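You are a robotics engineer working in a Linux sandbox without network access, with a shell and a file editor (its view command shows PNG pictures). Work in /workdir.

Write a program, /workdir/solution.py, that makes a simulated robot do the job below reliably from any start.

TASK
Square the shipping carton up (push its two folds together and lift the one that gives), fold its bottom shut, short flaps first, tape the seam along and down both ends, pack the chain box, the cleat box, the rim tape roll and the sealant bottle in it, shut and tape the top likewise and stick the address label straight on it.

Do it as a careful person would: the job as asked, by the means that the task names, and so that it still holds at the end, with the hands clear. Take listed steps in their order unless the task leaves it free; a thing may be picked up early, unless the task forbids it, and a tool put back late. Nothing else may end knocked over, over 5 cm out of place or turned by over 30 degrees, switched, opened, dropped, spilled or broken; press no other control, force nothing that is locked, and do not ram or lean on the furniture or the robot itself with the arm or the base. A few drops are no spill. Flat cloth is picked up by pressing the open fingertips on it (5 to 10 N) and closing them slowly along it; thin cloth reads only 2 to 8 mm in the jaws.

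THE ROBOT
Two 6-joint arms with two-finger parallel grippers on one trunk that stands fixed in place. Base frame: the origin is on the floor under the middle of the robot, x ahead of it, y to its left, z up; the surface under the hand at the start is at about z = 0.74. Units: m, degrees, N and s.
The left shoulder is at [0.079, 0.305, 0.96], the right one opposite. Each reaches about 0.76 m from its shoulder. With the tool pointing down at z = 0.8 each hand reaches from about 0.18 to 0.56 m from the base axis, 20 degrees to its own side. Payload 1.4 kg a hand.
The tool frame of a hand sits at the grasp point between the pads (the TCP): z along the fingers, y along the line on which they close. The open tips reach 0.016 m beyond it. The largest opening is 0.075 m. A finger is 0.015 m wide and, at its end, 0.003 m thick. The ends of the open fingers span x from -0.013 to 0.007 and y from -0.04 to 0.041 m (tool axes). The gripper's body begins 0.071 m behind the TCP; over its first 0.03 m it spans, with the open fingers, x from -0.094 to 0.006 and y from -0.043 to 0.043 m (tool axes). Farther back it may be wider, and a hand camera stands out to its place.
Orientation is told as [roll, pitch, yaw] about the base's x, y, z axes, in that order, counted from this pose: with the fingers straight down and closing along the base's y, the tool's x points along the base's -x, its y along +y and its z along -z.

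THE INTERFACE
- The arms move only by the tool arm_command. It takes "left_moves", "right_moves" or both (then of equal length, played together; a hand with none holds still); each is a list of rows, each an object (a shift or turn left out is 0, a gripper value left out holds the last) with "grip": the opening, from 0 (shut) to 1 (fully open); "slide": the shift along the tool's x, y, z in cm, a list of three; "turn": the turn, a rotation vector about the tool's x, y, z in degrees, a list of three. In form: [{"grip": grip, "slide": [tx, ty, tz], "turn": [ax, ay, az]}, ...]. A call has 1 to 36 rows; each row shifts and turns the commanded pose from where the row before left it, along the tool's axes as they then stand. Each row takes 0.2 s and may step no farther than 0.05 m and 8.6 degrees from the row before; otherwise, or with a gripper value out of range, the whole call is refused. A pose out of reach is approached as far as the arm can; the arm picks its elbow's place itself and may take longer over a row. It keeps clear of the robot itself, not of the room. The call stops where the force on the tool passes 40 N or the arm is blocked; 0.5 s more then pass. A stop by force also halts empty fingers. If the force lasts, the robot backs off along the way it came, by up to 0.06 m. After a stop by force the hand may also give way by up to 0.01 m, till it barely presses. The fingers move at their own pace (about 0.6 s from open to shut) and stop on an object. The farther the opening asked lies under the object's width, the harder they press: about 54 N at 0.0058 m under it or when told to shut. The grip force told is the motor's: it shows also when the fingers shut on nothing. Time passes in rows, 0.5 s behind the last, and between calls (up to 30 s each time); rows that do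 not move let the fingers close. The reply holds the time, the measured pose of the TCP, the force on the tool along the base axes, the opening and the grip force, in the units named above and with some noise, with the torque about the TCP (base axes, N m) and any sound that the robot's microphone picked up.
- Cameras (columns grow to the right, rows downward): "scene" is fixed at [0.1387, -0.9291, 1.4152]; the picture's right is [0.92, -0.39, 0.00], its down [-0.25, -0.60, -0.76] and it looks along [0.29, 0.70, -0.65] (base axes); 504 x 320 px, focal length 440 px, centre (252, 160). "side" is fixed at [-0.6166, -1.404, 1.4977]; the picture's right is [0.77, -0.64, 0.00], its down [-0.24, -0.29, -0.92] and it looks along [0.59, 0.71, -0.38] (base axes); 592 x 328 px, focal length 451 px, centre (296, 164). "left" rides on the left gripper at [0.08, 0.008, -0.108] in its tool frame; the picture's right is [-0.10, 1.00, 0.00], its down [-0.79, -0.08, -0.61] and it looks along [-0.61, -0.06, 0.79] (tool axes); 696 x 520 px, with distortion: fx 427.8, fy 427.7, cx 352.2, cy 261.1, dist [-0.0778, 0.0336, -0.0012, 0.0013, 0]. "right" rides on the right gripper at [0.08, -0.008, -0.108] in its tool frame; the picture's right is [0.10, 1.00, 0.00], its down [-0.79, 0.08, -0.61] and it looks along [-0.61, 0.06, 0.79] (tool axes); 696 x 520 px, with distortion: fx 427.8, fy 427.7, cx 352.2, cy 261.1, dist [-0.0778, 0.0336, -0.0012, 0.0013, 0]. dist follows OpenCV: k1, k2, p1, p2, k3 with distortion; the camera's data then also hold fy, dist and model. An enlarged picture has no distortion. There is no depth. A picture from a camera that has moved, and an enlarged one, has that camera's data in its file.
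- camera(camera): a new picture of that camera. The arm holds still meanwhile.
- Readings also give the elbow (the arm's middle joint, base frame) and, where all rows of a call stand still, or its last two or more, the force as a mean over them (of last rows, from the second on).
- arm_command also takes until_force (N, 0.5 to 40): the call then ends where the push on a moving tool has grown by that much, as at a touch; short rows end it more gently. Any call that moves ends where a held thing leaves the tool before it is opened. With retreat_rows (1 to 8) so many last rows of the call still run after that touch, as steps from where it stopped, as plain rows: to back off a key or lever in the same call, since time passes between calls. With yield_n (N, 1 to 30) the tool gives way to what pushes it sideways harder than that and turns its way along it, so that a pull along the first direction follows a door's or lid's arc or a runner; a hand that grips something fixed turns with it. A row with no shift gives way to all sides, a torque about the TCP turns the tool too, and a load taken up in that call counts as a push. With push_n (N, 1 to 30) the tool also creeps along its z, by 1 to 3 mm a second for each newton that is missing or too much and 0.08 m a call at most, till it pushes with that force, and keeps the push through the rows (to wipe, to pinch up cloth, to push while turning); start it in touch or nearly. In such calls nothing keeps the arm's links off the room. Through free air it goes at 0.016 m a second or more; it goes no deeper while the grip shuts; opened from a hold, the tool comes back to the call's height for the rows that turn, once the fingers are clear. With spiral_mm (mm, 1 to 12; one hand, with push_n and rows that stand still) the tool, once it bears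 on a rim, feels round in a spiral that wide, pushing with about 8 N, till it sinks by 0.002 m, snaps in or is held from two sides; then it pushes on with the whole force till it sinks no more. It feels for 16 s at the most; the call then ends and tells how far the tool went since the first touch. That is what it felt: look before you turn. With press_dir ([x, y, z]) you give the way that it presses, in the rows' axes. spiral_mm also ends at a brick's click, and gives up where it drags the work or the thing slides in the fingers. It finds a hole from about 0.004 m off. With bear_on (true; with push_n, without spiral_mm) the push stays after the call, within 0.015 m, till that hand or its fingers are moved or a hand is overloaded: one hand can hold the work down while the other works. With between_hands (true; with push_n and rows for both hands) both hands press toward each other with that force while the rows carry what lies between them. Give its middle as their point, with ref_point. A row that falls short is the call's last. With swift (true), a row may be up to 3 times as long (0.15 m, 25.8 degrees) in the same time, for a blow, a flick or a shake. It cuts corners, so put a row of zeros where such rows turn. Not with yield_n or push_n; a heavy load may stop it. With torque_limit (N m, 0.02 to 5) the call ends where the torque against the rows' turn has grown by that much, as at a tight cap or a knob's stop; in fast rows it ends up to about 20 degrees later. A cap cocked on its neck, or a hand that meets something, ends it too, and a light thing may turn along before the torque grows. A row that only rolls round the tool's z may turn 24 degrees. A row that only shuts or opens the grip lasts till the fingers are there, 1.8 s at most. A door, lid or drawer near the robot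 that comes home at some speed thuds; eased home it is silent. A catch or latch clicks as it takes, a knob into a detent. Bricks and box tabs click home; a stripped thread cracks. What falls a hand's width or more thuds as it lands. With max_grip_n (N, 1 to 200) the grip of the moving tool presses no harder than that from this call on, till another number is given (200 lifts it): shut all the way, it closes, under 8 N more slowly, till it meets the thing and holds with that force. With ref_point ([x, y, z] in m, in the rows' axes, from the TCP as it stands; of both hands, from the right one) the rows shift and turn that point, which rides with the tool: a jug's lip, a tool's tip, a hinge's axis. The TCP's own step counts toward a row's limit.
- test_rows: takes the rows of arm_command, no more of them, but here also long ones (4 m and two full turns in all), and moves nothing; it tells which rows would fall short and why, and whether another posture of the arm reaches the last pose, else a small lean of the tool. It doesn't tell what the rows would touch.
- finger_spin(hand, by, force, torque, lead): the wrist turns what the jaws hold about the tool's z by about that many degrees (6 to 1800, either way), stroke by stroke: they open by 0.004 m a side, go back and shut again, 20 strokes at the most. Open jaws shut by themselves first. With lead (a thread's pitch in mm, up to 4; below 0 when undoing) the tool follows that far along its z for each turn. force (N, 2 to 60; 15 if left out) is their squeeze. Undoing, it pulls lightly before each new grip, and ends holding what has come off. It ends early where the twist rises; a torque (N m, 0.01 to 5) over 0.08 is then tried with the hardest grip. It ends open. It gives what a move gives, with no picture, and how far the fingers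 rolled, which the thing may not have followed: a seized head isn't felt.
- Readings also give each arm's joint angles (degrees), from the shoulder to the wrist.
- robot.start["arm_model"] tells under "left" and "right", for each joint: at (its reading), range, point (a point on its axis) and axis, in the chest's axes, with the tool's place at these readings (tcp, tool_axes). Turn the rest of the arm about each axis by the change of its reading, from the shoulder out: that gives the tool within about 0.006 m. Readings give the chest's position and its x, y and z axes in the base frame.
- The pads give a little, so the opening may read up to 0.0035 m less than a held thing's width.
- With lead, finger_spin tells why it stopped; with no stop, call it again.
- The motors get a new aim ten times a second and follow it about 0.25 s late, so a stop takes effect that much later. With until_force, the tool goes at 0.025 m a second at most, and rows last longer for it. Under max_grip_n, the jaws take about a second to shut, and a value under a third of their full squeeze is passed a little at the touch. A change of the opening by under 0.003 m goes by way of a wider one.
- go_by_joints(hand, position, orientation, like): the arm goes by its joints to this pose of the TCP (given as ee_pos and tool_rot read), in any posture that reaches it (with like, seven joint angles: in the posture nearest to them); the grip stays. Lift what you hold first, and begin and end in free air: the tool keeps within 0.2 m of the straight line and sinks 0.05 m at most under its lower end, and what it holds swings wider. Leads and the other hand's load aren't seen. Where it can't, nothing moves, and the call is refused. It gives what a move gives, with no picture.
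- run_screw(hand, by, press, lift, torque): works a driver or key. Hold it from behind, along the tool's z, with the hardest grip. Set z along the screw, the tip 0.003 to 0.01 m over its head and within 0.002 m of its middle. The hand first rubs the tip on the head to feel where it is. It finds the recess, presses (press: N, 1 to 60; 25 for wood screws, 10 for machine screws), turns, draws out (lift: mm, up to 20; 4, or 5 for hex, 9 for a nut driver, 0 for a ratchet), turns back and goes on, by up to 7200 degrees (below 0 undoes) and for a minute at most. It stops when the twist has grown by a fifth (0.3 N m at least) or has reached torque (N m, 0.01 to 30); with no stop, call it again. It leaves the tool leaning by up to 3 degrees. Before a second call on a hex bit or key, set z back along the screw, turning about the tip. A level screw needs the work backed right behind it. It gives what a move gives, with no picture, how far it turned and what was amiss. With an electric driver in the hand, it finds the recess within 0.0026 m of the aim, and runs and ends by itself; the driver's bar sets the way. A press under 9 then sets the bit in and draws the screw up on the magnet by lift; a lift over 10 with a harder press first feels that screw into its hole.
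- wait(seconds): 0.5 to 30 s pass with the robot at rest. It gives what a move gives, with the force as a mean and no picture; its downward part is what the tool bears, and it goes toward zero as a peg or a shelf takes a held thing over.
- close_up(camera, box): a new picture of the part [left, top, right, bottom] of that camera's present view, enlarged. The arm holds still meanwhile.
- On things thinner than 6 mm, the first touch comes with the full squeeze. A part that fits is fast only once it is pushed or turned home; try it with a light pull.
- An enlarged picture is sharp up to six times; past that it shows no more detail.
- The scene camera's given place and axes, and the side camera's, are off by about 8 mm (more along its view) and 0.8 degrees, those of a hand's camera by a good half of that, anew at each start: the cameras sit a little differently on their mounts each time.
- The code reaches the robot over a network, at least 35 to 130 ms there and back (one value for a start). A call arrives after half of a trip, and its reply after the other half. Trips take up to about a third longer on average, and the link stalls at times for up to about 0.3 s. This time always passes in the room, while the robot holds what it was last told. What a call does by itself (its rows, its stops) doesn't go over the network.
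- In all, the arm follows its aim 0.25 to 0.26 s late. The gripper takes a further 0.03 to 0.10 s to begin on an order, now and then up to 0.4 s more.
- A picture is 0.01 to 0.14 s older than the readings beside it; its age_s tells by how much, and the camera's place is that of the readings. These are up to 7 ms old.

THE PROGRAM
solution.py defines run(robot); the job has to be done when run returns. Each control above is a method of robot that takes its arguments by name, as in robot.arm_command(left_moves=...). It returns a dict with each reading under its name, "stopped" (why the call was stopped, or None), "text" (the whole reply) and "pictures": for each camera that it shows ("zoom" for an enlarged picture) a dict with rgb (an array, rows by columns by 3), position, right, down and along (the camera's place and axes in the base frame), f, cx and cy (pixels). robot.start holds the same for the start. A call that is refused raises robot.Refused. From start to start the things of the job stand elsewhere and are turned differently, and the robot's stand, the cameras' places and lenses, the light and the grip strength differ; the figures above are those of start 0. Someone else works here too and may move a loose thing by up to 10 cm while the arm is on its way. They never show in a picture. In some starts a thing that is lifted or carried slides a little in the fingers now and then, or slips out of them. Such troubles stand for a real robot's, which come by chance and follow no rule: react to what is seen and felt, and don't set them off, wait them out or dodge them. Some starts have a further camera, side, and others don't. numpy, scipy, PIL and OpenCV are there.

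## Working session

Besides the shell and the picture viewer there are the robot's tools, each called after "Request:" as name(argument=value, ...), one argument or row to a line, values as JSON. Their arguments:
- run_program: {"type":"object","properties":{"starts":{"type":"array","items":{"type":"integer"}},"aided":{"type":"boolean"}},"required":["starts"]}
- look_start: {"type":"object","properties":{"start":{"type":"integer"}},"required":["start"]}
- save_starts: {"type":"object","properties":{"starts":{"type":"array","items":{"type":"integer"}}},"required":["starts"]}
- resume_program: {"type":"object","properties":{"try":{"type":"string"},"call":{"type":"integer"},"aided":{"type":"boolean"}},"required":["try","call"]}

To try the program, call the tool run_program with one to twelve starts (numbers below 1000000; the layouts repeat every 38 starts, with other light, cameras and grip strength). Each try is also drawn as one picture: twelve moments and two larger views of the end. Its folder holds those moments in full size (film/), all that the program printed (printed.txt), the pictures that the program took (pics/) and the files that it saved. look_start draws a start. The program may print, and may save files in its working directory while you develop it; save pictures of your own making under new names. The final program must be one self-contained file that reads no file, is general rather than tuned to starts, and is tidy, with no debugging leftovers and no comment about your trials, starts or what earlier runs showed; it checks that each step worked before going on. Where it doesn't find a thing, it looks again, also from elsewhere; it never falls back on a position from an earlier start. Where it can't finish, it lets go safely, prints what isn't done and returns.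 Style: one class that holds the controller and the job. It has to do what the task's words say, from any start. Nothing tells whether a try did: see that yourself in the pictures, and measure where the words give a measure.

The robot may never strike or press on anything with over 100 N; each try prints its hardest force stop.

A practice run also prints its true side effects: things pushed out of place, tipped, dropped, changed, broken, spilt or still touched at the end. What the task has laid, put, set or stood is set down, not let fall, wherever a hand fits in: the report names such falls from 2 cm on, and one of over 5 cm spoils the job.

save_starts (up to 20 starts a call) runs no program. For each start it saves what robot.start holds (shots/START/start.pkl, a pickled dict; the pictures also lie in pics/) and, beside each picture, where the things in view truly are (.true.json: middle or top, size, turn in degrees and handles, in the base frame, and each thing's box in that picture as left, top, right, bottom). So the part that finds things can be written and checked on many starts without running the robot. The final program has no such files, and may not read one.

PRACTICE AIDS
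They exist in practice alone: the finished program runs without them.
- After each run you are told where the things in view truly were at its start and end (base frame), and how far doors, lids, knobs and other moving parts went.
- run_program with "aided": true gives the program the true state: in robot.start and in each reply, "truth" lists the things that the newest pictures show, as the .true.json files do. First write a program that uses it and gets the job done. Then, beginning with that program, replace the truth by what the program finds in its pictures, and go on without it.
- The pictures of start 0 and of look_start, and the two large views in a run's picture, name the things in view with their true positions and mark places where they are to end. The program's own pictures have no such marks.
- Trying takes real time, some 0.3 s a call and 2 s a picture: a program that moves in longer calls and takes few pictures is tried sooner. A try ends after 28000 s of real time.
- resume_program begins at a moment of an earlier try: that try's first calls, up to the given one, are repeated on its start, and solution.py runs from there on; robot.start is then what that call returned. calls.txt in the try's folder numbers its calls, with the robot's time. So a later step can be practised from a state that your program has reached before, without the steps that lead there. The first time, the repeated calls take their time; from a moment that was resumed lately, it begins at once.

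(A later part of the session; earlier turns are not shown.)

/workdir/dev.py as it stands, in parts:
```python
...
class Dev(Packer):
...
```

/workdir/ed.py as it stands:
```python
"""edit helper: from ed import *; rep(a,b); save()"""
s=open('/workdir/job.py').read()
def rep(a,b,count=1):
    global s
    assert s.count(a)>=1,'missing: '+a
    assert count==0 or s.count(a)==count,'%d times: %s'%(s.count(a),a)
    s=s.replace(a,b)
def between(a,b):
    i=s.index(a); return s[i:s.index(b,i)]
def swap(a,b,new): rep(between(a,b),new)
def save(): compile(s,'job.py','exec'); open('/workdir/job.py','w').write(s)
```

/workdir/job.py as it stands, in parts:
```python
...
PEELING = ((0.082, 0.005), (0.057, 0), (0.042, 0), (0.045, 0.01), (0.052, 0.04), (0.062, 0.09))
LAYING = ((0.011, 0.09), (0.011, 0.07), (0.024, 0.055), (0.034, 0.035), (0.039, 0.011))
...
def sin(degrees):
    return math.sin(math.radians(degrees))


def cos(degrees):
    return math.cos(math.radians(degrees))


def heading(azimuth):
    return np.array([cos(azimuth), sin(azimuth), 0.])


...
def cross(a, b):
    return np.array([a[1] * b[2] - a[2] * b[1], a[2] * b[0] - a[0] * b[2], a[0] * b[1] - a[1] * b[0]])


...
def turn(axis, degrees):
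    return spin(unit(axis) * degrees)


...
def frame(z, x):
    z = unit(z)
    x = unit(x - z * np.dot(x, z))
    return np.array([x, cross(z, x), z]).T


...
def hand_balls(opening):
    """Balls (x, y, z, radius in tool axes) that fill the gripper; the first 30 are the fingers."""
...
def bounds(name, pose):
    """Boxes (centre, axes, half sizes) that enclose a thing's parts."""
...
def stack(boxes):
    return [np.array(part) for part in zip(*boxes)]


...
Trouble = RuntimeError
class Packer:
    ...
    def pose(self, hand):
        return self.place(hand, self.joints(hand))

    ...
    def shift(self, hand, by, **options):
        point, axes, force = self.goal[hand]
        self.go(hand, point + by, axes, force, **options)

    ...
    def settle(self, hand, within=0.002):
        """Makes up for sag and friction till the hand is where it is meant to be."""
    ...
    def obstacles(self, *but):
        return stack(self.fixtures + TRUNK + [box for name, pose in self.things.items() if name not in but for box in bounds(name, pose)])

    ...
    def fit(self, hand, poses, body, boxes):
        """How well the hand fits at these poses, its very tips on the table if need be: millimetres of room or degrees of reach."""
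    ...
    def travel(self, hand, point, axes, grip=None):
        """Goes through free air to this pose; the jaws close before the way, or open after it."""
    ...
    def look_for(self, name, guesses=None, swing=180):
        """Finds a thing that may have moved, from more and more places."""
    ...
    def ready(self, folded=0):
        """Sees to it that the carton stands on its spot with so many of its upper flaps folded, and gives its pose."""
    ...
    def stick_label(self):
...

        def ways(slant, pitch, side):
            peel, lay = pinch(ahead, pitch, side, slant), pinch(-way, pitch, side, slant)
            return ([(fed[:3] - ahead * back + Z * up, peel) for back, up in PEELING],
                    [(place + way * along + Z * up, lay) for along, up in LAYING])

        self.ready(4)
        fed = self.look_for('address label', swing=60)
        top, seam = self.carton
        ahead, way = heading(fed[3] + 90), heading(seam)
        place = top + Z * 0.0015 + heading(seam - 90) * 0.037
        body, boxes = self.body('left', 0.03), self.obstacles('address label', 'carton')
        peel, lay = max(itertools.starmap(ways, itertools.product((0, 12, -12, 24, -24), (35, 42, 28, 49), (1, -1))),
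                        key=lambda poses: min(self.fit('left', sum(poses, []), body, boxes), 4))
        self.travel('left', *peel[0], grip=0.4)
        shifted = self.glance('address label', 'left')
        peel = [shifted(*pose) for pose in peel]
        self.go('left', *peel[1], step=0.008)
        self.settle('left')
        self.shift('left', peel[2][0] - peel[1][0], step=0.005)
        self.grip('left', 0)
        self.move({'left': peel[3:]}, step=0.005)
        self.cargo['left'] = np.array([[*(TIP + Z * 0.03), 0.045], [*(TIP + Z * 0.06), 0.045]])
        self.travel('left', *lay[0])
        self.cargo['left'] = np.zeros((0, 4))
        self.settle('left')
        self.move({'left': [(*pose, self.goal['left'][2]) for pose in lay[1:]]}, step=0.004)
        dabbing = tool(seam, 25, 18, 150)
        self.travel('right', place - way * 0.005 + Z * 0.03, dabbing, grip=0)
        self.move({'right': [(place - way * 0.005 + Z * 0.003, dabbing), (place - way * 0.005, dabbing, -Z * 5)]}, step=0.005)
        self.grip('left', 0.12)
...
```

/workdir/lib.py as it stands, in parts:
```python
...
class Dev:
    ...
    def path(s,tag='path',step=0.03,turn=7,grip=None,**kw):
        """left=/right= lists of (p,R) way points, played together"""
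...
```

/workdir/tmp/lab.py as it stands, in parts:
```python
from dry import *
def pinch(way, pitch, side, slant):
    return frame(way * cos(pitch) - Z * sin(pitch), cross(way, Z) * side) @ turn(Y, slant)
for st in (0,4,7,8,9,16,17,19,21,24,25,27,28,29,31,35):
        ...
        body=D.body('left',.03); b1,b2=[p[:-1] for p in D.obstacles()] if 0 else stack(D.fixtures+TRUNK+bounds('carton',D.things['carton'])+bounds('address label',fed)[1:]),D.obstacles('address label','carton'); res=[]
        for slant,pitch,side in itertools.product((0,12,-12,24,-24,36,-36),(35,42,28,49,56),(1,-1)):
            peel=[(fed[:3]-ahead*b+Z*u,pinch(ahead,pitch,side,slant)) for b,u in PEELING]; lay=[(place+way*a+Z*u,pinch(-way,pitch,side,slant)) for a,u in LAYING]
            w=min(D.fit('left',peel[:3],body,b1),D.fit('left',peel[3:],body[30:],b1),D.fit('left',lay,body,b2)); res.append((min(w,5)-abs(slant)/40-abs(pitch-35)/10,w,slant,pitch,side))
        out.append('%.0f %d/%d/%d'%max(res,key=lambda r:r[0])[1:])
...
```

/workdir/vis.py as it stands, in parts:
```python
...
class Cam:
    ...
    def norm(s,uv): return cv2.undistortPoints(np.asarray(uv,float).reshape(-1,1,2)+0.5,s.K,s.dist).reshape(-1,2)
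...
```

```bash
cd /workdir; cat > e1.py <<'EOF'
from ed import *
swap("""        def pinch(way, pitch, side, slant):
            return frame(way * cos(pitch)""","""        self.travel('left', *peel[0], grip=0.4)""",
"""        def ways(slant, pitch, side):
            peel, lay = (frame(on * cos(pitch) - Z * sin(pitch), cross(on, Z) * side) @ turn(Y, slant) for on in (ahead, -way))
            peel = [(fed[:3] - ahead * back + Z * up, peel) for back, up in PEELING]
            lay = [(place + way * along + Z * up, lay) for along, up in LAYING]
            room = min(self.fit('left', peel[:3], body, boxes), self.fit('left', peel[3:] + lay, body[30:], boxes), 8)
            return room - abs(slant) / 20 - abs(pitch - 35) / 4 + self.failures * self.random.random(), peel, lay

        self.ready(4)
        fed = self.look_for('address label', swing=60)
        top, seam = self.carton
        ahead, way = heading(fed[3] + 90), heading(seam)
        place = top + Z * 0.0015 + heading(seam - 90) * 0.037
        body, boxes = self.body('left', 0.03), stack([*zip(*self.obstacles('address label')), bounds('address label', fed)[1]])
        _, peel, lay = max(itertools.starmap(ways, itertools.product(range(-45, 46, 9), range(28, 57, 7), (1, -1))), key=lambda option: option[0])
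""")
rep("""        self.settle('left')
        self.shift('left', peel[2][0] - peel[1][0], step=0.005)
""","""        self.settle('left')
        if np.linalg.norm(self.pose('left')[0] - peel[1][0]) > 0.007:
            raise Trouble('the left hand does not get to the label')
        self.shift('left', peel[2][0] - peel[1][0], step=0.005)
""")
save()
EOF
python3 e1.py; python3 - <<'EOF'
s=open('/workdir/tmp/lab.py').read()
s=s.replace("(0,12,-12,24,-24,36,-36),(35,42,28,49,56)","range(-45,46,9),range(28,57,7)").replace("D.fit('left',peel[3:],body[30:],b1),D.fit('left',lay,body,b2)","D.fit('left',peel[3:]+lay,body[30:],b1)").replace("min(w,5)-abs(slant)/40-abs(pitch-35)/10","min(w,8)-abs(slant)/20-abs(pitch-35)/4")
open('/workdir/tmp/lab.py','w').write(s)
EOF
./py tmp/lab.py; nproc
```

```text
0 | [   0.53    0.07 -111.  ] | 17 0/35/1 | 17 0/35/1
4 | [  0.56  -0.01 -94.  ] | 9 27/35/1 | 9 27/35/1
7 | [  0.59  -0.   -89.  ] | 9 36/35/1 | 9 36/35/1
8 | [  0.72   0.13 -83.  ] | 17 0/35/-1 | 17 0/35/-1
9 | [  0.54   0.03 -76.  ] | 10 -36/56/-1 | 4 45/28/1
16 | [  0.64   0.09 -62.  ] | 17 -9/35/-1 | 17 -9/35/-1
17 | [  0.6    0.06 -74.  ] | 9 -27/35/-1 | 8 -45/35/-1
19 | [  0.66   0.   -94.  ] | 12 0/35/-1 | 9 9/35/1
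21 | [  0.59   0.06 -90.  ] | 16 -18/35/-1 | 10 18/35/1
24 | [  0.53   0.06 -95.  ] | 9 9/35/1 | 9 9/35/1
25 | [  0.55   0.07 -82.  ] | 15 -27/35/-1 | 14 -36/35/-1
27 | [  0.72   0.01 -83.  ] | 10 -9/35/-1 | 10 -9/35/-1
28 | [  0.52   0.09 -78.  ] | 9 -18/35/-1 | 12 -27/35/-1
29 | [  0.7   0.1 -58. ] | 16 -18/35/-1 | 16 -18/35/-1
31 | [  0.62   0.   -86.  ] | 12 -36/35/-1 | 8 36/35/1
35 | [  0.63   0.06 -79.  ] | 17 0/35/-1 | 14 -27/35/-1
2
```

```bash
cd /workdir; cat > e1.py <<'EOF'
from ed import *
rep("""            room = min(self.fit('left', peel[:3], body, boxes), self.fit('left', peel[3:] + lay, body[30:], boxes), 8)""",
"""            room = min(self.fit('left', peel[:3], hand_balls(0.03), boxes), self.fit('left', peel[3:] + lay, hand_balls(0), boxes), 7)""")
rep("""        body, boxes = self.body('left', 0.03), stack([""","""        boxes = stack([""")
save()
EOF
python3 e1.py; cat > solution.py <<'EOF'
import sys; sys.path.insert(0,'/workdir')
from dev import *
def run(robot):
    Dev(robot,tries=4).run()
EOF
(./py tmp/dry.py 15 9 17 & ./py tmp/dry.py 15 7 1; wait) 2>&1 | cut -c1-600; cp job.py tmp/job_077.py
```

```text
9 43s cpu 1360s sim lch(0.37,0.18) lri(0.29,0.24) lse(0.29,0.04) nudge+0.09 rta8 lch(0.39,0.08) rch lcl(0.37,0.08) rcl lri(0.39,0.06) rri rse rta8 | 
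7 55s cpu 1352s sim rse(0.29,0.14) lcl(0.57,0.16) rta8 lch(0.41,0.04) rch lcl(0.35,0.06) rcl lri(0.35,0.06) rri rse rta8 | stcu:rtrail -14; sioih:rJ4@stand_up 0; sioih:rJ4@travel 1
17 42s cpu 1368s sim lch(0.37,0.18) rcl(0.29,-0.30) rse(0.59,-0.06) rta4 lch(0.35,0.08) rch rcl lri(0.35,0.06) rri rse(0.35,0.04) rse rta4 | sioih:rJ4@stand_up 0; sioih:rJ4@travel 1
1 37s cpu 1309s sim lse(0.43,0.12) lri(0.35,0.18) rta8 lch(0.24,0.04) rch rcl lri(0.33,0.04) rri lse(0.33,0.04) rse rta8 | 
```

Request:
run_program(
  starts=[77,81,83,85,93,56,57,58,60,65,67,69],
  aided=true,
)

```text
start 77: the program ran to its end; ended at 1859 s after 861 calls; force stops 0; side effects: cleat box was let fall 2 cm into its place; picture: runs/077_start77/film.png
truly, at the start (base frame, m): shipping carton middle [0.395, -0.124, 0.742], turned -103.0 degrees; chain box middle [0.446, 0.257, 0.754], turned -17.0 degrees; shipping carton inside top [0.349, -0.114, 0.818], turned -103.0 degrees; cleat box middle [0.333, 0.089, 0.753], turned 171.0 degrees; rim tape roll middle [0.503, 0.022, 0.753], turned 55.0 degrees; sealant bottle middle [0.414, 0.034, 0.777], turned 6.0 degrees; address label middle [0.602, 0.159, 0.815], turned -106.0 degrees; shipping carton left bottom flap middle [0.316, -0.076, 0.748], turned to 0.0 degrees (shut 90.0, open 0.0); shipping carton front bottom flap middle [0.306, -0.104, 0.742], turned to 0.0 degrees (shut 90.0, open 0.0); shipping carton left wall middle [0.402, -0.095, 0.748], turned to 2.0 degrees (shut 90.0, open 0.0); shipping carton back bottom flap middle [0.273, -0.25, 0.751], turned to 0.0 degrees (shut 90.0, open 0.0); shipping carton back wall middle [0.362, -0.27, 0.751], turned to 178.0 degrees (shut 90.0, open 0.0); shipping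 carton right bottom flap middle [0.27, -0.281, 0.744], turned to -0.0 degrees (shut 90.0, open 0.0); shipping carton left top flap middle [0.487, -0.114, 0.748], turned to 0.0 degrees (shut 90.0, open 0.0); shipping carton right wall middle [0.356, -0.3, 0.744], turned to 2.0 degrees (shut 90.0, open 0.0); shipping carton front top flap middle [0.484, -0.144, 0.742], turned to 0.0 degrees (shut 90.0, open 0.0)
truly, at the end (base frame, m): shipping carton middle [0.465, -0.099, 0.795], turned -45.0 degrees; chain box middle [0.451, -0.175, 0.761], turned -42.0 degrees; shipping carton inside top [0.41, -0.153, 0.748], turned -45.0 degrees; cleat box middle [0.378, -0.102, 0.76], turned 121.0 degrees; rim tape roll middle [0.421, -0.15, 0.788], turned -64.0 degrees; sealant bottle middle [0.383, -0.196, 0.78], turned -73.0 degrees; address label middle [0.444, -0.135, 0.85], turned -135.0 degrees
truly, parts that move: shipping carton left bottom flap turns from 90 (shut) to 0 (open) degrees: 0 at the start, 0 to 153.4 on the way, 89.7 at the end; shipping carton front bottom flap turns from 90 (shut) to 0 (open) degrees: 0 at the start, -3.8 to 90.4 on the way, 90 at the end; shipping carton left wall turns from 90 (shut) to 0 (open) degrees: 2 at the start, 2 to 135 on the way, 87.9 at the end; shipping carton back bottom flap turns from 90 (shut) to 0 (open) degrees: 0 at the start, -21.2 to 90.4 on the way, 90 at the end; shipping carton back wall turns from 90 (shut) to 0 (open) degrees: 178 at the start, 45 to 178 on the way, 92.1 at the end; shipping carton right bottom flap turns from 90 (shut) to 0 (open) degrees: -0 at the start, -0 to 154.3 on the way, 89.7 at the end; shipping carton left top flap turns from 90 (shut) to 0 (open) degrees: 0 at the start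, 0 to 154.6 on the way, 93.4 at the end; shipping carton right wall turns from 90 (shut) to 0 (open) degrees: 2 at the start, 2 to 135 on the way, 87.9 at the end

start 81: the program ran to its end; ended at 2126 s after 987 calls; force stops 0; side effects: none; picture: runs/077_start81/film.png
truly, at the start (base frame, m): shipping carton middle [0.394, -0.129, 0.742], turned -114.0 degrees; chain box middle [0.323, 0.235, 0.754], turned -5.0 degrees; shipping carton inside top [0.351, -0.11, 0.818], turned -114.0 degrees; cleat box middle [0.383, 0.074, 0.753], turned -21.0 degrees; rim tape roll middle [0.506, 0.028, 0.753], turned -94.0 degrees; sealant bottle middle [0.287, 0.109, 0.777], turned 4.0 degrees; address label middle [0.524, 0.183, 0.815], turned -114.0 degrees; shipping carton left bottom flap middle [0.326, -0.066, 0.748], turned to 0.0 degrees (shut 90.0, open 0.0); shipping carton front bottom flap middle [0.311, -0.092, 0.742], turned to 0.0 degrees (shut 90.0, open 0.0); shipping carton left wall middle [0.406, -0.102, 0.748], turned to 2.0 degrees (shut 90.0, open 0.0); shipping carton back bottom flap middle [0.25, -0.229, 0.751], turned to 0.0 degrees (shut 90.0, open 0.0); shipping carton back wall middle [0.333, -0.266, 0.751], turned to 178.0 degrees (shut 90.0, open 0.0); shipping carton right bottom flap middle [0.241, -0.258, 0.744], turned to -0.0 degrees (shut 90.0, open 0.0); shipping carton left top flap middle [0.486, -0.137, 0.748], turned to 0.0 degrees (shut 90.0, open 0.0); shipping carton right wall middle [0.321, -0.294, 0.744], turned to 2.0 degrees (shut 90.0, open 0.0); shipping carton front top flap middle [0.478, -0.166, 0.742], turned to 0.0 degrees (shut 90.0, open 0.0)
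truly, at the end (base frame, m): shipping carton middle [0.454, -0.101, 0.795], turned -45.0 degrees; chain box middle [0.443, -0.173, 0.761], turned 137.0 degrees; shipping carton inside top [0.399, -0.155, 0.748], turned -45.0 degrees; cleat box middle [0.372, -0.103, 0.76], turned -61.0 degrees; rim tape roll middle [0.413, -0.15, 0.788], turned 55.0 degrees; sealant bottle middle [0.377, -0.196, 0.78], turned 158.0 degrees; address label middle [0.429, -0.133, 0.85], turned -135.0 degrees; pad board middle [0.4, 0.665, 0.752], turned -90.0 degrees; red tape gun middle [0.414, -0.524, 0.769], turned 15.0 degrees
truly, parts that move: shipping carton left bottom flap turns from 90 (shut) to 0 (open) degrees: 0 at the start, 0 to 154.8 on the way, 89.7 at the end; shipping carton front bottom flap turns from 90 (shut) to 0 (open) degrees: 0 at the start, -3.5 to 90.4 on the way, 90 at the end; shipping carton left wall turns from 90 (shut) to 0 (open) degrees: 2 at the start, 2 to 135 on the way, 87.8 at the end; shipping carton back bottom flap turns from 90 (shut) to 0 (open) degrees: 0 at the start, -20.4 to 90.4 on the way, 90 at the end; shipping carton back wall turns from 90 (shut) to 0 (open) degrees: 178 at the start, 45 to 178 on the way, 92.2 at the end; shipping carton right bottom flap turns from 90 (shut) to 0 (open) degrees: -0 at the start, -0 to 153.9 on the way, 89.7 at the end; shipping carton left top flap turns from 90 (shut) to 0 (open) degrees: 0 at the start, -0.1 to 155.6 on the way, 94 at the end; shipping carton right wall turns from 90 (shut) to 0 (open) degrees: 2 at the start, 2 to 135 on the way, 87.8 at the end

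start 83: the program ran to its end; ended at 1918 s after 866 calls; force stops 0; side effects: none; picture: runs/077_start83/film.png
truly, at the start (base frame, m): shipping carton middle [0.473, -0.26, 0.742], turned -95.0 degrees; chain box middle [0.376, 0.187, 0.754], turned -97.0 degrees; shipping carton inside top [0.426, -0.256, 0.818], turned -95.0 degrees; cleat box middle [0.431, -0.006, 0.753], turned 154.0 degrees; rim tape roll middle [0.473, 0.115, 0.753], turned -44.0 degrees; sealant bottle middle [0.5, -0.091, 0.777], turned 159.0 degrees; address label middle [0.593, -0.004, 0.815], turned -89.0 degrees; shipping carton left bottom flap middle [0.389, -0.222, 0.748], turned to 0.0 degrees (shut 90.0, open 0.0); shipping carton front bottom flap middle [0.382, -0.252, 0.742], turned to 0.0 degrees (shut 90.0, open 0.0); shipping carton left wall middle [0.476, -0.23, 0.748], turned to 2.0 degrees (shut 90.0, open 0.0); shipping carton back bottom flap middle [0.369, -0.401, 0.751], turned to 0.0 degrees (shut 90.0, open 0.0); pad pin middle [0.465, 0.298, 0.766], turned 14.0 degrees; shipping carton right bottom flap middle [0.37, -0.432, 0.744], turned to -0.0 degrees (shut 90.0, open 0.0); shipping carton back wall middle [0.46, -0.409, 0.751], turned to 178.0 degrees (shut 90.0, open 0.0); shipping carton left top flap middle [0.563, -0.238, 0.748], turned to 0.0 degrees (shut 90.0, open 0.0); transport wedge middle [0.535, 0.294, 0.779], turned -90.0 degrees
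truly, at the end (base frame, m): shipping carton middle [0.457, -0.11, 0.795], turned -46.0 degrees; chain box middle [0.451, -0.188, 0.761], turned 137.0 degrees; shipping carton inside top [0.402, -0.164, 0.748], turned -46.0 degrees; cleat box middle [0.38, -0.11, 0.76], turned 119.0 degrees; rim tape roll middle [0.422, -0.164, 0.788], turned 63.0 degrees; sealant bottle middle [0.379, -0.206, 0.78], turned -56.0 degrees; address label middle [0.433, -0.148, 0.85], turned -135.0 degrees
truly, parts that move: shipping carton left bottom flap turns from 90 (shut) to 0 (open) degrees: 0 at the start, 0 to 154.7 on the way, 89.7 at the end; shipping carton front bottom flap turns from 90 (shut) to 0 (open) degrees: 0 at the start, 0 to 90.5 on the way, 90 at the end; shipping carton left wall turns from 90 (shut) to 0 (open) degrees: 2 at the start, 2 to 135 on the way, 87.9 at the end; shipping carton back bottom flap turns from 90 (shut) to 0 (open) degrees: 0 at the start, -28.2 to 90.5 on the way, 90 at the end; shipping carton right bottom flap turns from 90 (shut) to 0 (open) degrees: -0 at the start, -0 to 153.3 on the way, 89.7 at the end; shipping carton back wall turns from 90 (shut) to 0 (open) degrees: 178 at the start, 45 to 178 on the way, 92.1 at the end; shipping carton left top flap turns from 90 (shut) to 0 (open) degrees: 0 at the start, 0 to 154.4 on the way, 93.3 at the end; shipping carton front top flap turns from 90 (shut) to 0 (open) degrees: 0 at the start, -22.3 to 90.4 on the way, 90.4 at the end

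start 85: the program ran to its end; ended at 1930 s after 903 calls; force stops 0; side effects: none; picture: runs/077_start85/film.png
truly, at the start (base frame, m): shipping carton middle [0.48, -0.177, 0.742], turned -104.0 degrees; chain box middle [0.375, 0.105, 0.754], turned 80.0 degrees; shipping carton inside top [0.434, -0.166, 0.818], turned -104.0 degrees; cleat box middle [0.484, 0.169, 0.753], turned -144.0 degrees; rim tape roll middle [0.448, -0.016, 0.753], turned 89.0 degrees; sealant bottle middle [0.326, -0.065, 0.777], turned 171.0 degrees; address label middle [0.541, 0.026, 0.815], turned -76.0 degrees; shipping carton back bottom flap middle [0.354, -0.3, 0.751], turned to 0.0 degrees (shut 90.0, open 0.0); shipping carton front bottom flap middle [0.391, -0.155, 0.742], turned to 0.0 degrees (shut 90.0, open 0.0); shipping carton left bottom flap middle [0.403, -0.126, 0.748], turned to 0.0 degrees (shut 90.0, open 0.0); shipping carton right bottom flap middle [0.35, -0.33, 0.744], turned to -0.0 degrees (shut 90.0, open 0.0); shipping carton back wall middle [0.442, -0.322, 0.751], turned to 178.0 degrees (shut 90.0, open 0.0); shipping carton left wall middle [0.487, -0.148, 0.748], turned to 2.0 degrees (shut 90.0, open 0.0); shipping carton right wall middle [0.435, -0.352, 0.744], turned to 2.0 degrees (shut 90.0, open 0.0); shipping carton back top flap middle [0.531, -0.345, 0.751], turned to 0.0 degrees (shut 90.0, open 0.0); shipping carton left top flap middle [0.572, -0.17, 0.748], turned to 0.0 degrees (shut 90.0, open 0.0)
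truly, at the end (base frame, m): shipping carton middle [0.456, -0.1, 0.795], turned -45.0 degrees; chain box middle [0.444, -0.177, 0.761], turned 139.0 degrees; shipping carton inside top [0.401, -0.154, 0.748], turned -45.0 degrees; cleat box middle [0.374, -0.108, 0.76], turned 121.0 degrees; rim tape roll middle [0.416, -0.153, 0.788], turned 15.0 degrees; sealant bottle middle [0.379, -0.197, 0.78], turned 106.0 degrees; address label middle [0.432, -0.139, 0.85], turned -134.0 degrees
truly, parts that move: shipping carton back bottom flap turns from 90 (shut) to 0 (open) degrees: 0 at the start, -23.2 to 90.4 on the way, 90 at the end; shipping carton front bottom flap turns from 90 (shut) to 0 (open) degrees: 0 at the start, -0.9 to 90.4 on the way, 90 at the end; shipping carton left bottom flap turns from 90 (shut) to 0 (open) degrees: 0 at the start, 0 to 154.3 on the way, 89.7 at the end; shipping carton right bottom flap turns from 90 (shut) to 0 (open) degrees: -0 at the start, -0 to 152.7 on the way, 89.7 at the end; shipping carton back wall turns from 90 (shut) to 0 (open) degrees: 178 at the start, 45 to 178 on the way, 92.6 at the end; shipping carton left wall turns from 90 (shut) to 0 (open) degrees: 2 at the start, 2 to 135 on the way, 87.4 at the end; shipping carton right wall turns from 90 (shut) to 0 (open) degrees: 2 at the start, 2 to 135 on the way, 87.4 at the end; shipping carton back top flap turns from 90 (shut) to 0 (open) degrees: 0 at the start, -1.3 to 90.4 on the way, 89.8 at the end

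start 93: the program ran to its end; ended at 1923 s after 886 calls; force stops 0; side effects: none; picture: runs/077_start93/film.png
truly, at the start (base frame, m): shipping carton middle [0.499, -0.32, 0.742], turned -103.0 degrees; chain box middle [0.367, 0.07, 0.754], turned -138.0 degrees; shipping carton inside top [0.454, -0.309, 0.818], turned -103.0 degrees; cleat box middle [0.433, -0.158, 0.753], turned 171.0 degrees; rim tape roll middle [0.491, 0.095, 0.753], turned 119.0 degrees; sealant bottle middle [0.569, -0.105, 0.777], turned -32.0 degrees; address label middle [0.597, 0.064, 0.815], turned -74.0 degrees; shipping carton left bottom flap middle [0.421, -0.271, 0.748], turned to 0.0 degrees (shut 90.0, open 0.0); shipping carton front bottom flap middle [0.411, -0.299, 0.742], turned to 0.0 degrees (shut 90.0, open 0.0); shipping carton back bottom flap middle [0.376, -0.445, 0.751], turned to 0.0 degrees (shut 90.0, open 0.0); pad board middle [0.5, 0.515, 0.752], turned -90.0 degrees; shipping carton left wall middle [0.506, -0.291, 0.748], turned to 2.0 degrees (shut 90.0, open 0.0); transport wedge middle [0.535, 0.244, 0.779], turned -90.0 degrees; pin board middle [0.5, 0.245, 0.754], turned -90.0 degrees; shipping carton right bottom flap middle [0.373, -0.475, 0.744], turned to -0.0 degrees (shut 90.0, open 0.0); shipping carton back wall middle [0.465, -0.466, 0.751], turned to 178.0 degrees (shut 90.0, open 0.0)
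truly, at the end (base frame, m): shipping carton middle [0.462, -0.104, 0.795], turned -46.0 degrees; chain box middle [0.449, -0.178, 0.761], turned 138.0 degrees; shipping carton inside top [0.407, -0.158, 0.748], turned -46.0 degrees; cleat box middle [0.378, -0.111, 0.76], turned 120.0 degrees; rim tape roll middle [0.418, -0.157, 0.788], turned -164.0 degrees; sealant bottle middle [0.378, -0.201, 0.78], turned 146.0 degrees; address label middle [0.439, -0.137, 0.85], turned -134.0 degrees
truly, parts that move: shipping carton left bottom flap turns from 90 (shut) to 0 (open) degrees: 0 at the start, 0 to 153.9 on the way, 89.7 at the end; shipping carton front bottom flap turns from 90 (shut) to 0 (open) degrees: 0 at the start, 0 to 90.4 on the way, 90 at the end; shipping carton back bottom flap turns from 90 (shut) to 0 (open) degrees: 0 at the start, -21.7 to 90.4 on the way, 90 at the end; shipping carton left wall turns from 90 (shut) to 0 (open) degrees: 2 at the start, 2 to 135 on the way, 87.4 at the end; shipping carton right bottom flap turns from 90 (shut) to 0 (open) degrees: -0 at the start, -0 to 152.9 on the way, 89.7 at the end; shipping carton back wall turns from 90 (shut) to 0 (open) degrees: 178 at the start, 45 to 178 on the way, 92.6 at the end; shipping carton right wall turns from 90 (shut) to 0 (open) degrees: 2 at the start, 2 to 135 on the way, 87.4 at the end; shipping carton left top flap turns from 90 (shut) to 0 (open) degrees: 0 at the start, 0 to 154.1 on the way, 93 at the end

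start 56: the program ran to its end; ended at 533 s after 257 calls; force stops 0; side effects: none; picture: runs/077_start56/film.png
truly, at the start (base frame, m): shipping carton middle [0.514, -0.25, 0.742], turned -113.0 degrees; chain box middle [0.389, 0.118, 0.754], turned 9.0 degrees; shipping carton inside top [0.471, -0.232, 0.818], turned -113.0 degrees; cleat box middle [0.509, 0.073, 0.753], turned 49.0 degrees; rim tape roll middle [0.553, -0.048, 0.753], turned -70.0 degrees; sealant bottle middle [0.343, -0.044, 0.777], turned -87.0 degrees; address label middle [0.648, 0.07, 0.815], turned -96.0 degrees; shipping carton front bottom flap middle [0.43, -0.214, 0.742], turned to 0.0 degrees (shut 90.0, open 0.0); shipping carton back bottom flap middle [0.37, -0.352, 0.751], turned to 0.0 degrees (shut 90.0, open 0.0); shipping carton left bottom flap middle [0.445, -0.188, 0.748], turned to 0.0 degrees (shut 90.0, open 0.0); shipping carton right bottom flap middle [0.362, -0.381, 0.744], turned to -0.0 degrees (shut 90.0, open 0.0); pad pin middle [0.465, 0.298, 0.766], turned 14.0 degrees; shipping carton left wall middle [0.526, -0.223, 0.748], turned to 2.0 degrees (shut 90.0, open 0.0); shipping carton back wall middle [0.454, -0.388, 0.751], turned to 178.0 degrees (shut 90.0, open 0.0); shipping carton right wall middle [0.442, -0.416, 0.744], turned to 2.0 degrees (shut 90.0, open 0.0); transport wedge middle [0.535, 0.294, 0.779], turned -90.0 degrees
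truly, at the end (base frame, m): shipping carton middle [0.526, -0.229, 0.742], turned -115.0 degrees; chain box middle [0.389, 0.118, 0.754], turned 9.0 degrees; shipping carton inside top [0.483, -0.209, 0.818], turned -115.0 degrees; cleat box middle [0.509, 0.073, 0.753], turned 49.0 degrees; rim tape roll middle [0.555, 0.169, 0.753], turned -115.0 degrees; sealant bottle middle [0.335, 0.198, 0.777], turned -72.0 degrees; address label middle [0.648, 0.07, 0.815], turned -96.0 degrees
truly, parts that move: shipping carton front bottom flap turns from 90 (shut) to 0 (open) degrees: 0 at the start, 0 to 0 on the way, 0 at the end; shipping carton back bottom flap turns from 90 (shut) to 0 (open) degrees: 0 at the start, 0 to 0 on the way, 0 at the end; shipping carton left bottom flap turns from 90 (shut) to 0 (open) degrees: 0 at the start, 0 to 0 on the way, 0 at the end; shipping carton right bottom flap turns from 90 (shut) to 0 (open) degrees: -0 at the start, -0 to -0 on the way, -0 at the end; shipping carton left wall turns from 90 (shut) to 0 (open) degrees: 2 at the start, 2 to 2 on the way, 2 at the end; shipping carton back wall turns from 90 (shut) to 0 (open) degrees: 178 at the start, 178 to 178 on the way, 178 at the end; shipping carton right wall turns from 90 (shut) to 0 (open) degrees: 2 at the start, 2 to 2 on the way, 2 at the end; shipping carton left top flap turns from 90 (shut) to 0 (open) degrees: 0 at the start, 0 to 0 on the way, 0 at the end

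start 57: the program ran to its end; ended at 626 s after 297 calls; force stops 0; side effects: none; picture: runs/077_start57/film.png
truly, at the start (base frame, m): shipping carton middle [0.499, -0.289, 0.742], turned -107.0 degrees; chain box middle [0.523, 0.035, 0.754], turned 71.0 degrees; shipping carton inside top [0.454, -0.275, 0.818], turned -107.0 degrees; cleat box middle [0.376, 0.085, 0.753], turned 51.0 degrees; rim tape roll middle [0.374, -0.067, 0.753], turned 24.0 degrees; sealant bottle middle [0.499, -0.065, 0.777], turned 111.0 degrees; address label middle [0.658, 0.0, 0.815], turned -94.0 degrees; shipping carton front bottom flap middle [0.411, -0.263, 0.742], turned to 0.0 degrees (shut 90.0, open 0.0); shipping carton back bottom flap middle [0.369, -0.406, 0.751], turned to 0.0 degrees (shut 90.0, open 0.0); shipping carton left bottom flap middle [0.424, -0.235, 0.748], turned to 0.0 degrees (shut 90.0, open 0.0); pad pin middle [0.465, 0.248, 0.766], turned 14.0 degrees; shipping carton right bottom flap middle [0.364, -0.436, 0.744], turned to -0.0 degrees (shut 90.0, open 0.0); pad board middle [0.5, 0.515, 0.752], turned -90.0 degrees; shipping carton left wall middle [0.507, -0.26, 0.748], turned to 2.0 degrees (shut 90.0, open 0.0); shipping carton back wall middle [0.456, -0.432, 0.751], turned to 178.0 degrees (shut 90.0, open 0.0); transport wedge middle [0.535, 0.244, 0.779], turned -90.0 degrees
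truly, at the end (base frame, m): shipping carton middle [0.512, -0.252, 0.742], turned -109.0 degrees; chain box middle [0.523, 0.035, 0.754], turned 71.0 degrees; shipping carton inside top [0.467, -0.237, 0.818], turned -109.0 degrees; cleat box middle [0.436, 0.119, 0.753], turned -180.0 degrees; rim tape roll middle [0.336, 0.18, 0.753], turned 39.0 degrees; sealant bottle middle [0.334, 0.08, 0.777], turned 141.0 degrees; address label middle [0.658, 0.0, 0.815], turned -94.0 degrees; shipping carton right bottom flap middle [0.371, -0.395, 0.744], turned to -0.0 degrees (shut 90.0, open 0.0)
truly, parts that move: shipping carton front bottom flap turns from 90 (shut) to 0 (open) degrees: 0 at the start, 0 to 0 on the way, 0 at the end; shipping carton back bottom flap turns from 90 (shut) to 0 (open) degrees: 0 at the start, 0 to 0.1 on the way, 0.1 at the end; shipping carton left bottom flap turns from 90 (shut) to 0 (open) degrees: 0 at the start, 0 to 0 on the way, 0 at the end; shipping carton right bottom flap turns from 90 (shut) to 0 (open) degrees: -0 at the start, -0 to -0 on the way, -0 at the end; shipping carton left wall turns from 90 (shut) to 0 (open) degrees: 2 at the start, 2 to 6.9 on the way, 2 at the end; shipping carton back wall turns from 90 (shut) to 0 (open) degrees: 178 at the start, 173.1 to 178 on the way, 178 at the end; shipping carton right wall turns from 90 (shut) to 0 (open) degrees: 2 at the start, 2 to 6.9 on the way, 2 at the end; shipping carton left top flap turns from 90 (shut) to 0 (open) degrees: 0 at the start, 0 to 0 on the way, 0 at the end

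start 58: the program ran to its end; ended at 1863 s after 885 calls; force stops 0; side effects: none; picture: runs/077_start58/film.png
truly, at the start (base frame, m): shipping carton middle [0.517, -0.172, 0.742], turned -105.0 degrees; chain box middle [0.434, 0.197, 0.754], turned 102.0 degrees; shipping carton inside top [0.471, -0.16, 0.818], turned -105.0 degrees; cleat box middle [0.416, 0.085, 0.753], turned 11.0 degrees; rim tape roll middle [0.524, 0.046, 0.753], turned 168.0 degrees; sealant bottle middle [0.404, 0.007, 0.777], turned -91.0 degrees; address label middle [0.628, 0.12, 0.815], turned -66.0 degrees; shipping carton left bottom flap middle [0.44, -0.12, 0.748], turned to 0.0 degrees (shut 90.0, open 0.0); shipping carton front bottom flap middle [0.429, -0.149, 0.742], turned to 0.0 degrees (shut 90.0, open 0.0); shipping carton back bottom flap middle [0.391, -0.294, 0.751], turned to 0.0 degrees (shut 90.0, open 0.0); pad pin middle [0.515, 0.349, 0.766], turned 14.0 degrees; shipping carton right bottom flap middle [0.387, -0.324, 0.744], turned to -0.0 degrees (shut 90.0, open 0.0); shipping carton left wall middle [0.525, -0.142, 0.748], turned to 2.0 degrees (shut 90.0, open 0.0); label feeder middle [0.652, 0.131, 0.777], turned -66.0 degrees; transport wedge middle [0.585, 0.344, 0.779], turned -90.0 degrees; pin board middle [0.55, 0.345, 0.754], turned -90.0 degrees
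truly, at the end (base frame, m): shipping carton middle [0.465, -0.103, 0.795], turned -46.0 degrees; chain box middle [0.458, -0.178, 0.761], turned 137.0 degrees; shipping carton inside top [0.409, -0.156, 0.748], turned -46.0 degrees; cleat box middle [0.386, -0.108, 0.76], turned -62.0 degrees; rim tape roll middle [0.426, -0.153, 0.788], turned 79.0 degrees; sealant bottle middle [0.386, -0.195, 0.78], turned -39.0 degrees; address label middle [0.441, -0.137, 0.85], turned -136.0 degrees
truly, parts that move: shipping carton left bottom flap turns from 90 (shut) to 0 (open) degrees: 0 at the start, 0 to 154.4 on the way, 89.7 at the end; shipping carton front bottom flap turns from 90 (shut) to 0 (open) degrees: 0 at the start, -4 to 90.4 on the way, 90 at the end; shipping carton back bottom flap turns from 90 (shut) to 0 (open) degrees: 0 at the start, -22.2 to 90.4 on the way, 90 at the end; shipping carton right bottom flap turns from 90 (shut) to 0 (open) degrees: -0 at the start, -0 to 153.6 on the way, 89.7 at the end; shipping carton left wall turns from 90 (shut) to 0 (open) degrees: 2 at the start, 2 to 135 on the way, 87.5 at the end; shipping carton back wall turns from 90 (shut) to 0 (open) degrees: 178 at the start, 45 to 178 on the way, 92.5 at the end; shipping carton right wall turns from 90 (shut) to 0 (open) degrees: 2 at the start, 2 to 135 on the way, 87.5 at the end; shipping carton right top flap turns from 90 (shut) to 0 (open) degrees: -0 at the start, -0 to 153.1 on the way, 92.4 at the end

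start 60: the program ran to its end; ended at 1859 s after 858 calls; force stops 0; side effects: rim tape roll was let fall 2 cm into its place; picture: runs/077_start60/film.png
truly, at the start (base frame, m): shipping carton middle [0.423, -0.178, 0.742], turned -109.0 degrees; chain box middle [0.284, 0.005, 0.754], turned 9.0 degrees; shipping carton inside top [0.379, -0.163, 0.818], turned -109.0 degrees; cleat box middle [0.289, 0.11, 0.753], turned 18.0 degrees; rim tape roll middle [0.413, 0.042, 0.753], turned 72.0 degrees; sealant bottle middle [0.492, 0.028, 0.777], turned 45.0 degrees; address label middle [0.415, 0.194, 0.815], turned -75.0 degrees; shipping carton back bottom flap middle [0.288, -0.29, 0.751], turned to 0.0 degrees (shut 90.0, open 0.0); shipping carton front bottom flap middle [0.337, -0.149, 0.742], turned to 0.0 degrees (shut 90.0, open 0.0); shipping carton left bottom flap middle [0.35, -0.121, 0.748], turned to 0.0 degrees (shut 90.0, open 0.0); label feeder middle [0.44, 0.201, 0.777], turned -75.0 degrees; shipping carton back wall middle [0.375, -0.32, 0.751], turned to 178.0 degrees (shut 90.0, open 0.0); shipping carton left wall middle [0.433, -0.15, 0.748], turned to 2.0 degrees (shut 90.0, open 0.0); shipping carton right wall middle [0.365, -0.349, 0.744], turned to 2.0 degrees (shut 90.0, open 0.0); shipping carton back top flap middle [0.461, -0.35, 0.751], turned to 0.0 degrees (shut 90.0, open 0.0); shipping carton front top flap middle [0.51, -0.208, 0.742], turned to 0.0 degrees (shut 90.0, open 0.0)
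truly, at the end (base frame, m): shipping carton middle [0.462, -0.101, 0.795], turned -45.0 degrees; chain box middle [0.452, -0.175, 0.761], turned 139.0 degrees; shipping carton inside top [0.408, -0.156, 0.748], turned -45.0 degrees; cleat box middle [0.377, -0.099, 0.76], turned -59.0 degrees; rim tape roll middle [0.426, -0.152, 0.788], turned -30.0 degrees; sealant bottle middle [0.387, -0.197, 0.78], turned -51.0 degrees; address label middle [0.438, -0.136, 0.85], turned -135.0 degrees; pad board middle [0.4, 0.615, 0.752], turned -90.0 degrees; red tape gun middle [0.412, -0.577, 0.769], turned 10.0 degrees
truly, parts that move: shipping carton back bottom flap turns from 90 (shut) to 0 (open) degrees: 0 at the start, -22 to 90.4 on the way, 90 at the end; shipping carton front bottom flap turns from 90 (shut) to 0 (open) degrees: 0 at the start, -1.6 to 90.4 on the way, 90 at the end; shipping carton left bottom flap turns from 90 (shut) to 0 (open) degrees: 0 at the start, 0 to 154.9 on the way, 89.7 at the end; shipping carton back wall turns from 90 (shut) to 0 (open) degrees: 178 at the start, 45 to 178 on the way, 92.6 at the end; shipping carton left wall turns from 90 (shut) to 0 (open) degrees: 2 at the start, 2 to 135 on the way, 87.4 at the end; shipping carton right wall turns from 90 (shut) to 0 (open) degrees: 2 at the start, 2 to 135 on the way, 87.4 at the end; shipping carton back top flap turns from 90 (shut) to 0 (open) degrees: 0 at the start, 0 to 90.4 on the way, 89.9 at the end; shipping carton front top flap turns from 90 (shut) to 0 (open) degrees: 0 at the start, -22.5 to 90.4 on the way, 90.4 at the end

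start 65: the program ran to its end; ended at 1203 s after 478 calls; force stops 0; side effects: none; picture: runs/077_start65/film.png
truly, at the start (base frame, m): shipping carton middle [0.481, -0.263, 0.742], turned -92.0 degrees; chain box middle [0.405, 0.226, 0.754], turned 106.0 degrees; shipping carton inside top [0.434, -0.262, 0.818], turned -92.0 degrees; cleat box middle [0.575, -0.045, 0.753], turned 148.0 degrees; rim tape roll middle [0.465, 0.083, 0.753], turned -171.0 degrees; sealant bottle middle [0.472, -0.006, 0.777], turned -39.0 degrees; address label middle [0.722, 0.013, 0.815], turned -83.0 degrees; shipping carton left bottom flap middle [0.394, -0.231, 0.748], turned to 0.0 degrees (shut 90.0, open 0.0); shipping carton front bottom flap middle [0.389, -0.261, 0.742], turned to 0.0 degrees (shut 90.0, open 0.0); shipping carton left wall middle [0.482, -0.233, 0.748], turned to 2.0 degrees (shut 90.0, open 0.0); shipping carton back bottom flap middle [0.385, -0.41, 0.751], turned to 0.0 degrees (shut 90.0, open 0.0); shipping carton right bottom flap middle [0.388, -0.441, 0.744], turned to -0.0 degrees (shut 90.0, open 0.0); shipping carton back wall middle [0.476, -0.413, 0.751], turned to 178.0 degrees (shut 90.0, open 0.0); pad pin middle [0.515, 0.298, 0.766], turned 14.0 degrees; shipping carton left top flap middle [0.569, -0.236, 0.748], turned to 0.0 degrees (shut 90.0, open 0.0); shipping carton front top flap middle [0.572, -0.266, 0.742], turned to 0.0 degrees (shut 90.0, open 0.0)
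truly, at the end (base frame, m): shipping carton middle [0.463, -0.103, 0.795], turned -45.0 degrees; chain box middle [0.425, 0.239, 0.754], turned 104.0 degrees; shipping carton inside top [0.408, -0.157, 0.748], turned -45.0 degrees; cleat box middle [0.575, -0.045, 0.753], turned 148.0 degrees; rim tape roll middle [0.465, 0.083, 0.753], turned -171.0 degrees; sealant bottle middle [0.376, 0.12, 0.777], turned -23.0 degrees; address label middle [0.722, 0.013, 0.815], turned -83.0 degrees
truly, parts that move: shipping carton left bottom flap turns from 90 (shut) to 0 (open) degrees: 0 at the start, 0 to 154 on the way, 90.3 at the end; shipping carton front bottom flap turns from 90 (shut) to 0 (open) degrees: 0 at the start, -2.6 to 90.4 on the way, 90.3 at the end; shipping carton left wall turns from 90 (shut) to 0 (open) degrees: 2 at the start, 2 to 135 on the way, 87.5 at the end; shipping carton back bottom flap turns from 90 (shut) to 0 (open) degrees: 0 at the start, -27.2 to 90.3 on the way, 90.2 at the end; shipping carton right bottom flap turns from 90 (shut) to 0 (open) degrees: -0 at the start, -0 to 150.5 on the way, 90 at the end; shipping carton back wall turns from 90 (shut) to 0 (open) degrees: 178 at the start, 45 to 178 on the way, 92.5 at the end; shipping carton left top flap turns from 90 (shut) to 0 (open) degrees: 0 at the start, 0 to 0 on the way, 0 at the end; shipping carton front top flap turns from 90 (shut) to 0 (open) degrees: 0 at the start, -22 to 10.6 on the way, 1 at the end

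start 67: the program ran to its end; ended at 1286 s after 599 calls; force stops 1, the hardest at 40 N; side effects: none; picture: runs/077_start67/film.png
truly, at the start (base frame, m): shipping carton middle [0.492, -0.177, 0.742], turned -74.0 degrees; chain box middle [0.492, 0.205, 0.754], turned 108.0 degrees; shipping carton inside top [0.447, -0.19, 0.818], turned -74.0 degrees; cleat box middle [0.515, 0.052, 0.753], turned -18.0 degrees; rim tape roll middle [0.652, -0.03, 0.753], turned -148.0 degrees; sealant bottle middle [0.466, -0.021, 0.777], turned 73.0 degrees; address label middle [0.705, 0.097, 0.815], turned -58.0 degrees; shipping carton left bottom flap middle [0.4, -0.172, 0.748], turned to 0.0 degrees (shut 90.0, open 0.0); shipping carton front bottom flap middle [0.405, -0.202, 0.742], turned to 0.0 degrees (shut 90.0, open 0.0); shipping carton left wall middle [0.484, -0.148, 0.748], turned to 2.0 degrees (shut 90.0, open 0.0); pad pin middle [0.515, 0.349, 0.766], turned 14.0 degrees; shipping carton back bottom flap middle [0.447, -0.346, 0.751], turned to 0.0 degrees (shut 90.0, open 0.0); shipping carton left top flap middle [0.568, -0.123, 0.748], turned to 0.0 degrees (shut 90.0, open 0.0); shipping carton front top flap middle [0.58, -0.151, 0.742], turned to 0.0 degrees (shut 90.0, open 0.0); pin board middle [0.55, 0.345, 0.754], turned -90.0 degrees; transport wedge middle [0.585, 0.344, 0.779], turned -90.0 degrees
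truly, at the end (base frame, m): shipping carton middle [0.46, -0.099, 0.795], turned -48.0 degrees; chain box middle [0.447, -0.174, 0.761], turned 135.0 degrees; shipping carton inside top [0.403, -0.151, 0.748], turned -48.0 degrees; cleat box middle [0.382, -0.097, 0.76], turned -64.0 degrees; rim tape roll middle [0.689, -0.036, 0.753], turned -91.0 degrees; sealant bottle middle [0.423, 0.141, 0.777], turned 43.0 degrees; address label middle [0.705, 0.097, 0.815], turned -58.0 degrees
truly, parts that move: shipping carton left bottom flap turns from 90 (shut) to 0 (open) degrees: 0 at the start, 0 to 154.7 on the way, 90 at the end; shipping carton front bottom flap turns from 90 (shut) to 0 (open) degrees: 0 at the start, -3.4 to 90.4 on the way, 90.3 at the end; shipping carton left wall turns from 90 (shut) to 0 (open) degrees: 2 at the start, 2 to 135 on the way, 87.4 at the end; shipping carton back bottom flap turns from 90 (shut) to 0 (open) degrees: 0 at the start, -20.7 to 90.4 on the way, 90.2 at the end; shipping carton left top flap turns from 90 (shut) to 0 (open) degrees: 0 at the start, 0 to 0 on the way, 0 at the end; shipping carton front top flap turns from 90 (shut) to 0 (open) degrees: 0 at the start, -22.8 to 9.1 on the way, 1.1 at the end; shipping carton right bottom flap turns from 90 (shut) to 0 (open) degrees: -0 at the start, -0 to 153.4 on the way, 89.9 at the end; shipping carton back wall turns from 90 (shut) to 0 (open) degrees: 178 at the start, 45 to 178 on the way, 92.6 at the end

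start 69: the program ran to its end; ended at 1881 s after 877 calls; force stops 0; side effects: rim tape roll was let fall 2 cm into its place; picture: runs/077_start69/film.png
truly, at the start (base frame, m): shipping carton middle [0.382, -0.18, 0.742], turned -90.0 degrees; chain box middle [0.472, 0.119, 0.754], turned 58.0 degrees; shipping carton inside top [0.335, -0.181, 0.818], turned -90.0 degrees; cleat box middle [0.363, -0.003, 0.753], turned -13.0 degrees; rim tape roll middle [0.372, 0.189, 0.753], turned -20.0 degrees; sealant bottle middle [0.458, -0.011, 0.777], turned 137.0 degrees; address label middle [0.62, 0.003, 0.815], turned -86.0 degrees; shipping carton front bottom flap middle [0.291, -0.181, 0.742], turned to 0.0 degrees (shut 90.0, open 0.0); shipping carton left bottom flap middle [0.295, -0.151, 0.748], turned to 0.0 degrees (shut 90.0, open 0.0); shipping carton left wall middle [0.382, -0.15, 0.748], turned to 2.0 degrees (shut 90.0, open 0.0); shipping carton back bottom flap middle [0.292, -0.331, 0.751], turned to 0.0 degrees (shut 90.0, open 0.0); shipping carton back wall middle [0.384, -0.33, 0.751], turned to 178.0 degrees (shut 90.0, open 0.0); shipping carton right bottom flap middle [0.296, -0.361, 0.744], turned to -0.0 degrees (shut 90.0, open 0.0); shipping carton right wall middle [0.384, -0.36, 0.744], turned to 2.0 degrees (shut 90.0, open 0.0); shipping carton left top flap middle [0.47, -0.149, 0.748], turned to 0.0 degrees (shut 90.0, open 0.0); shipping carton front top flap middle [0.474, -0.18, 0.742], turned to 0.0 degrees (shut 90.0, open 0.0)
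truly, at the end (base frame, m): shipping carton middle [0.455, -0.103, 0.795], turned -45.0 degrees; chain box middle [0.443, -0.177, 0.761], turned 138.0 degrees; shipping carton inside top [0.4, -0.157, 0.748], turned -45.0 degrees; cleat box middle [0.373, -0.108, 0.76], turned 120.0 degrees; rim tape roll middle [0.415, -0.15, 0.788], turned -153.0 degrees; sealant bottle middle [0.376, -0.198, 0.78], turned -123.0 degrees; address label middle [0.428, -0.141, 0.85], turned -135.0 degrees
truly, parts that move: shipping carton front bottom flap turns from 90 (shut) to 0 (open) degrees: 0 at the start, -0.8 to 90.4 on the way, 90 at the end; shipping carton left bottom flap turns from 90 (shut) to 0 (open) degrees: 0 at the start, 0 to 154.1 on the way, 89.7 at the end; shipping carton left wall turns from 90 (shut) to 0 (open) degrees: 2 at the start, 2 to 135 on the way, 87.5 at the end; shipping carton back bottom flap turns from 90 (shut) to 0 (open) degrees: 0 at the start, -23 to 90.4 on the way, 90 at the end; shipping carton back wall turns from 90 (shut) to 0 (open) degrees: 178 at the start, 45 to 178 on the way, 92.5 at the end; shipping carton right bottom flap turns from 90 (shut) to 0 (open) degrees: -0 at the start, -0 to 153 on the way, 89.7 at the end; shipping carton right wall turns from 90 (shut) to 0 (open) degrees: 2 at the start, 2 to 135 on the way, 87.5 at the end; shipping carton left top flap turns from 90 (shut) to 0 (open) degrees: 0 at the start, 0 to 155 on the way, 93.6 at the end
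```

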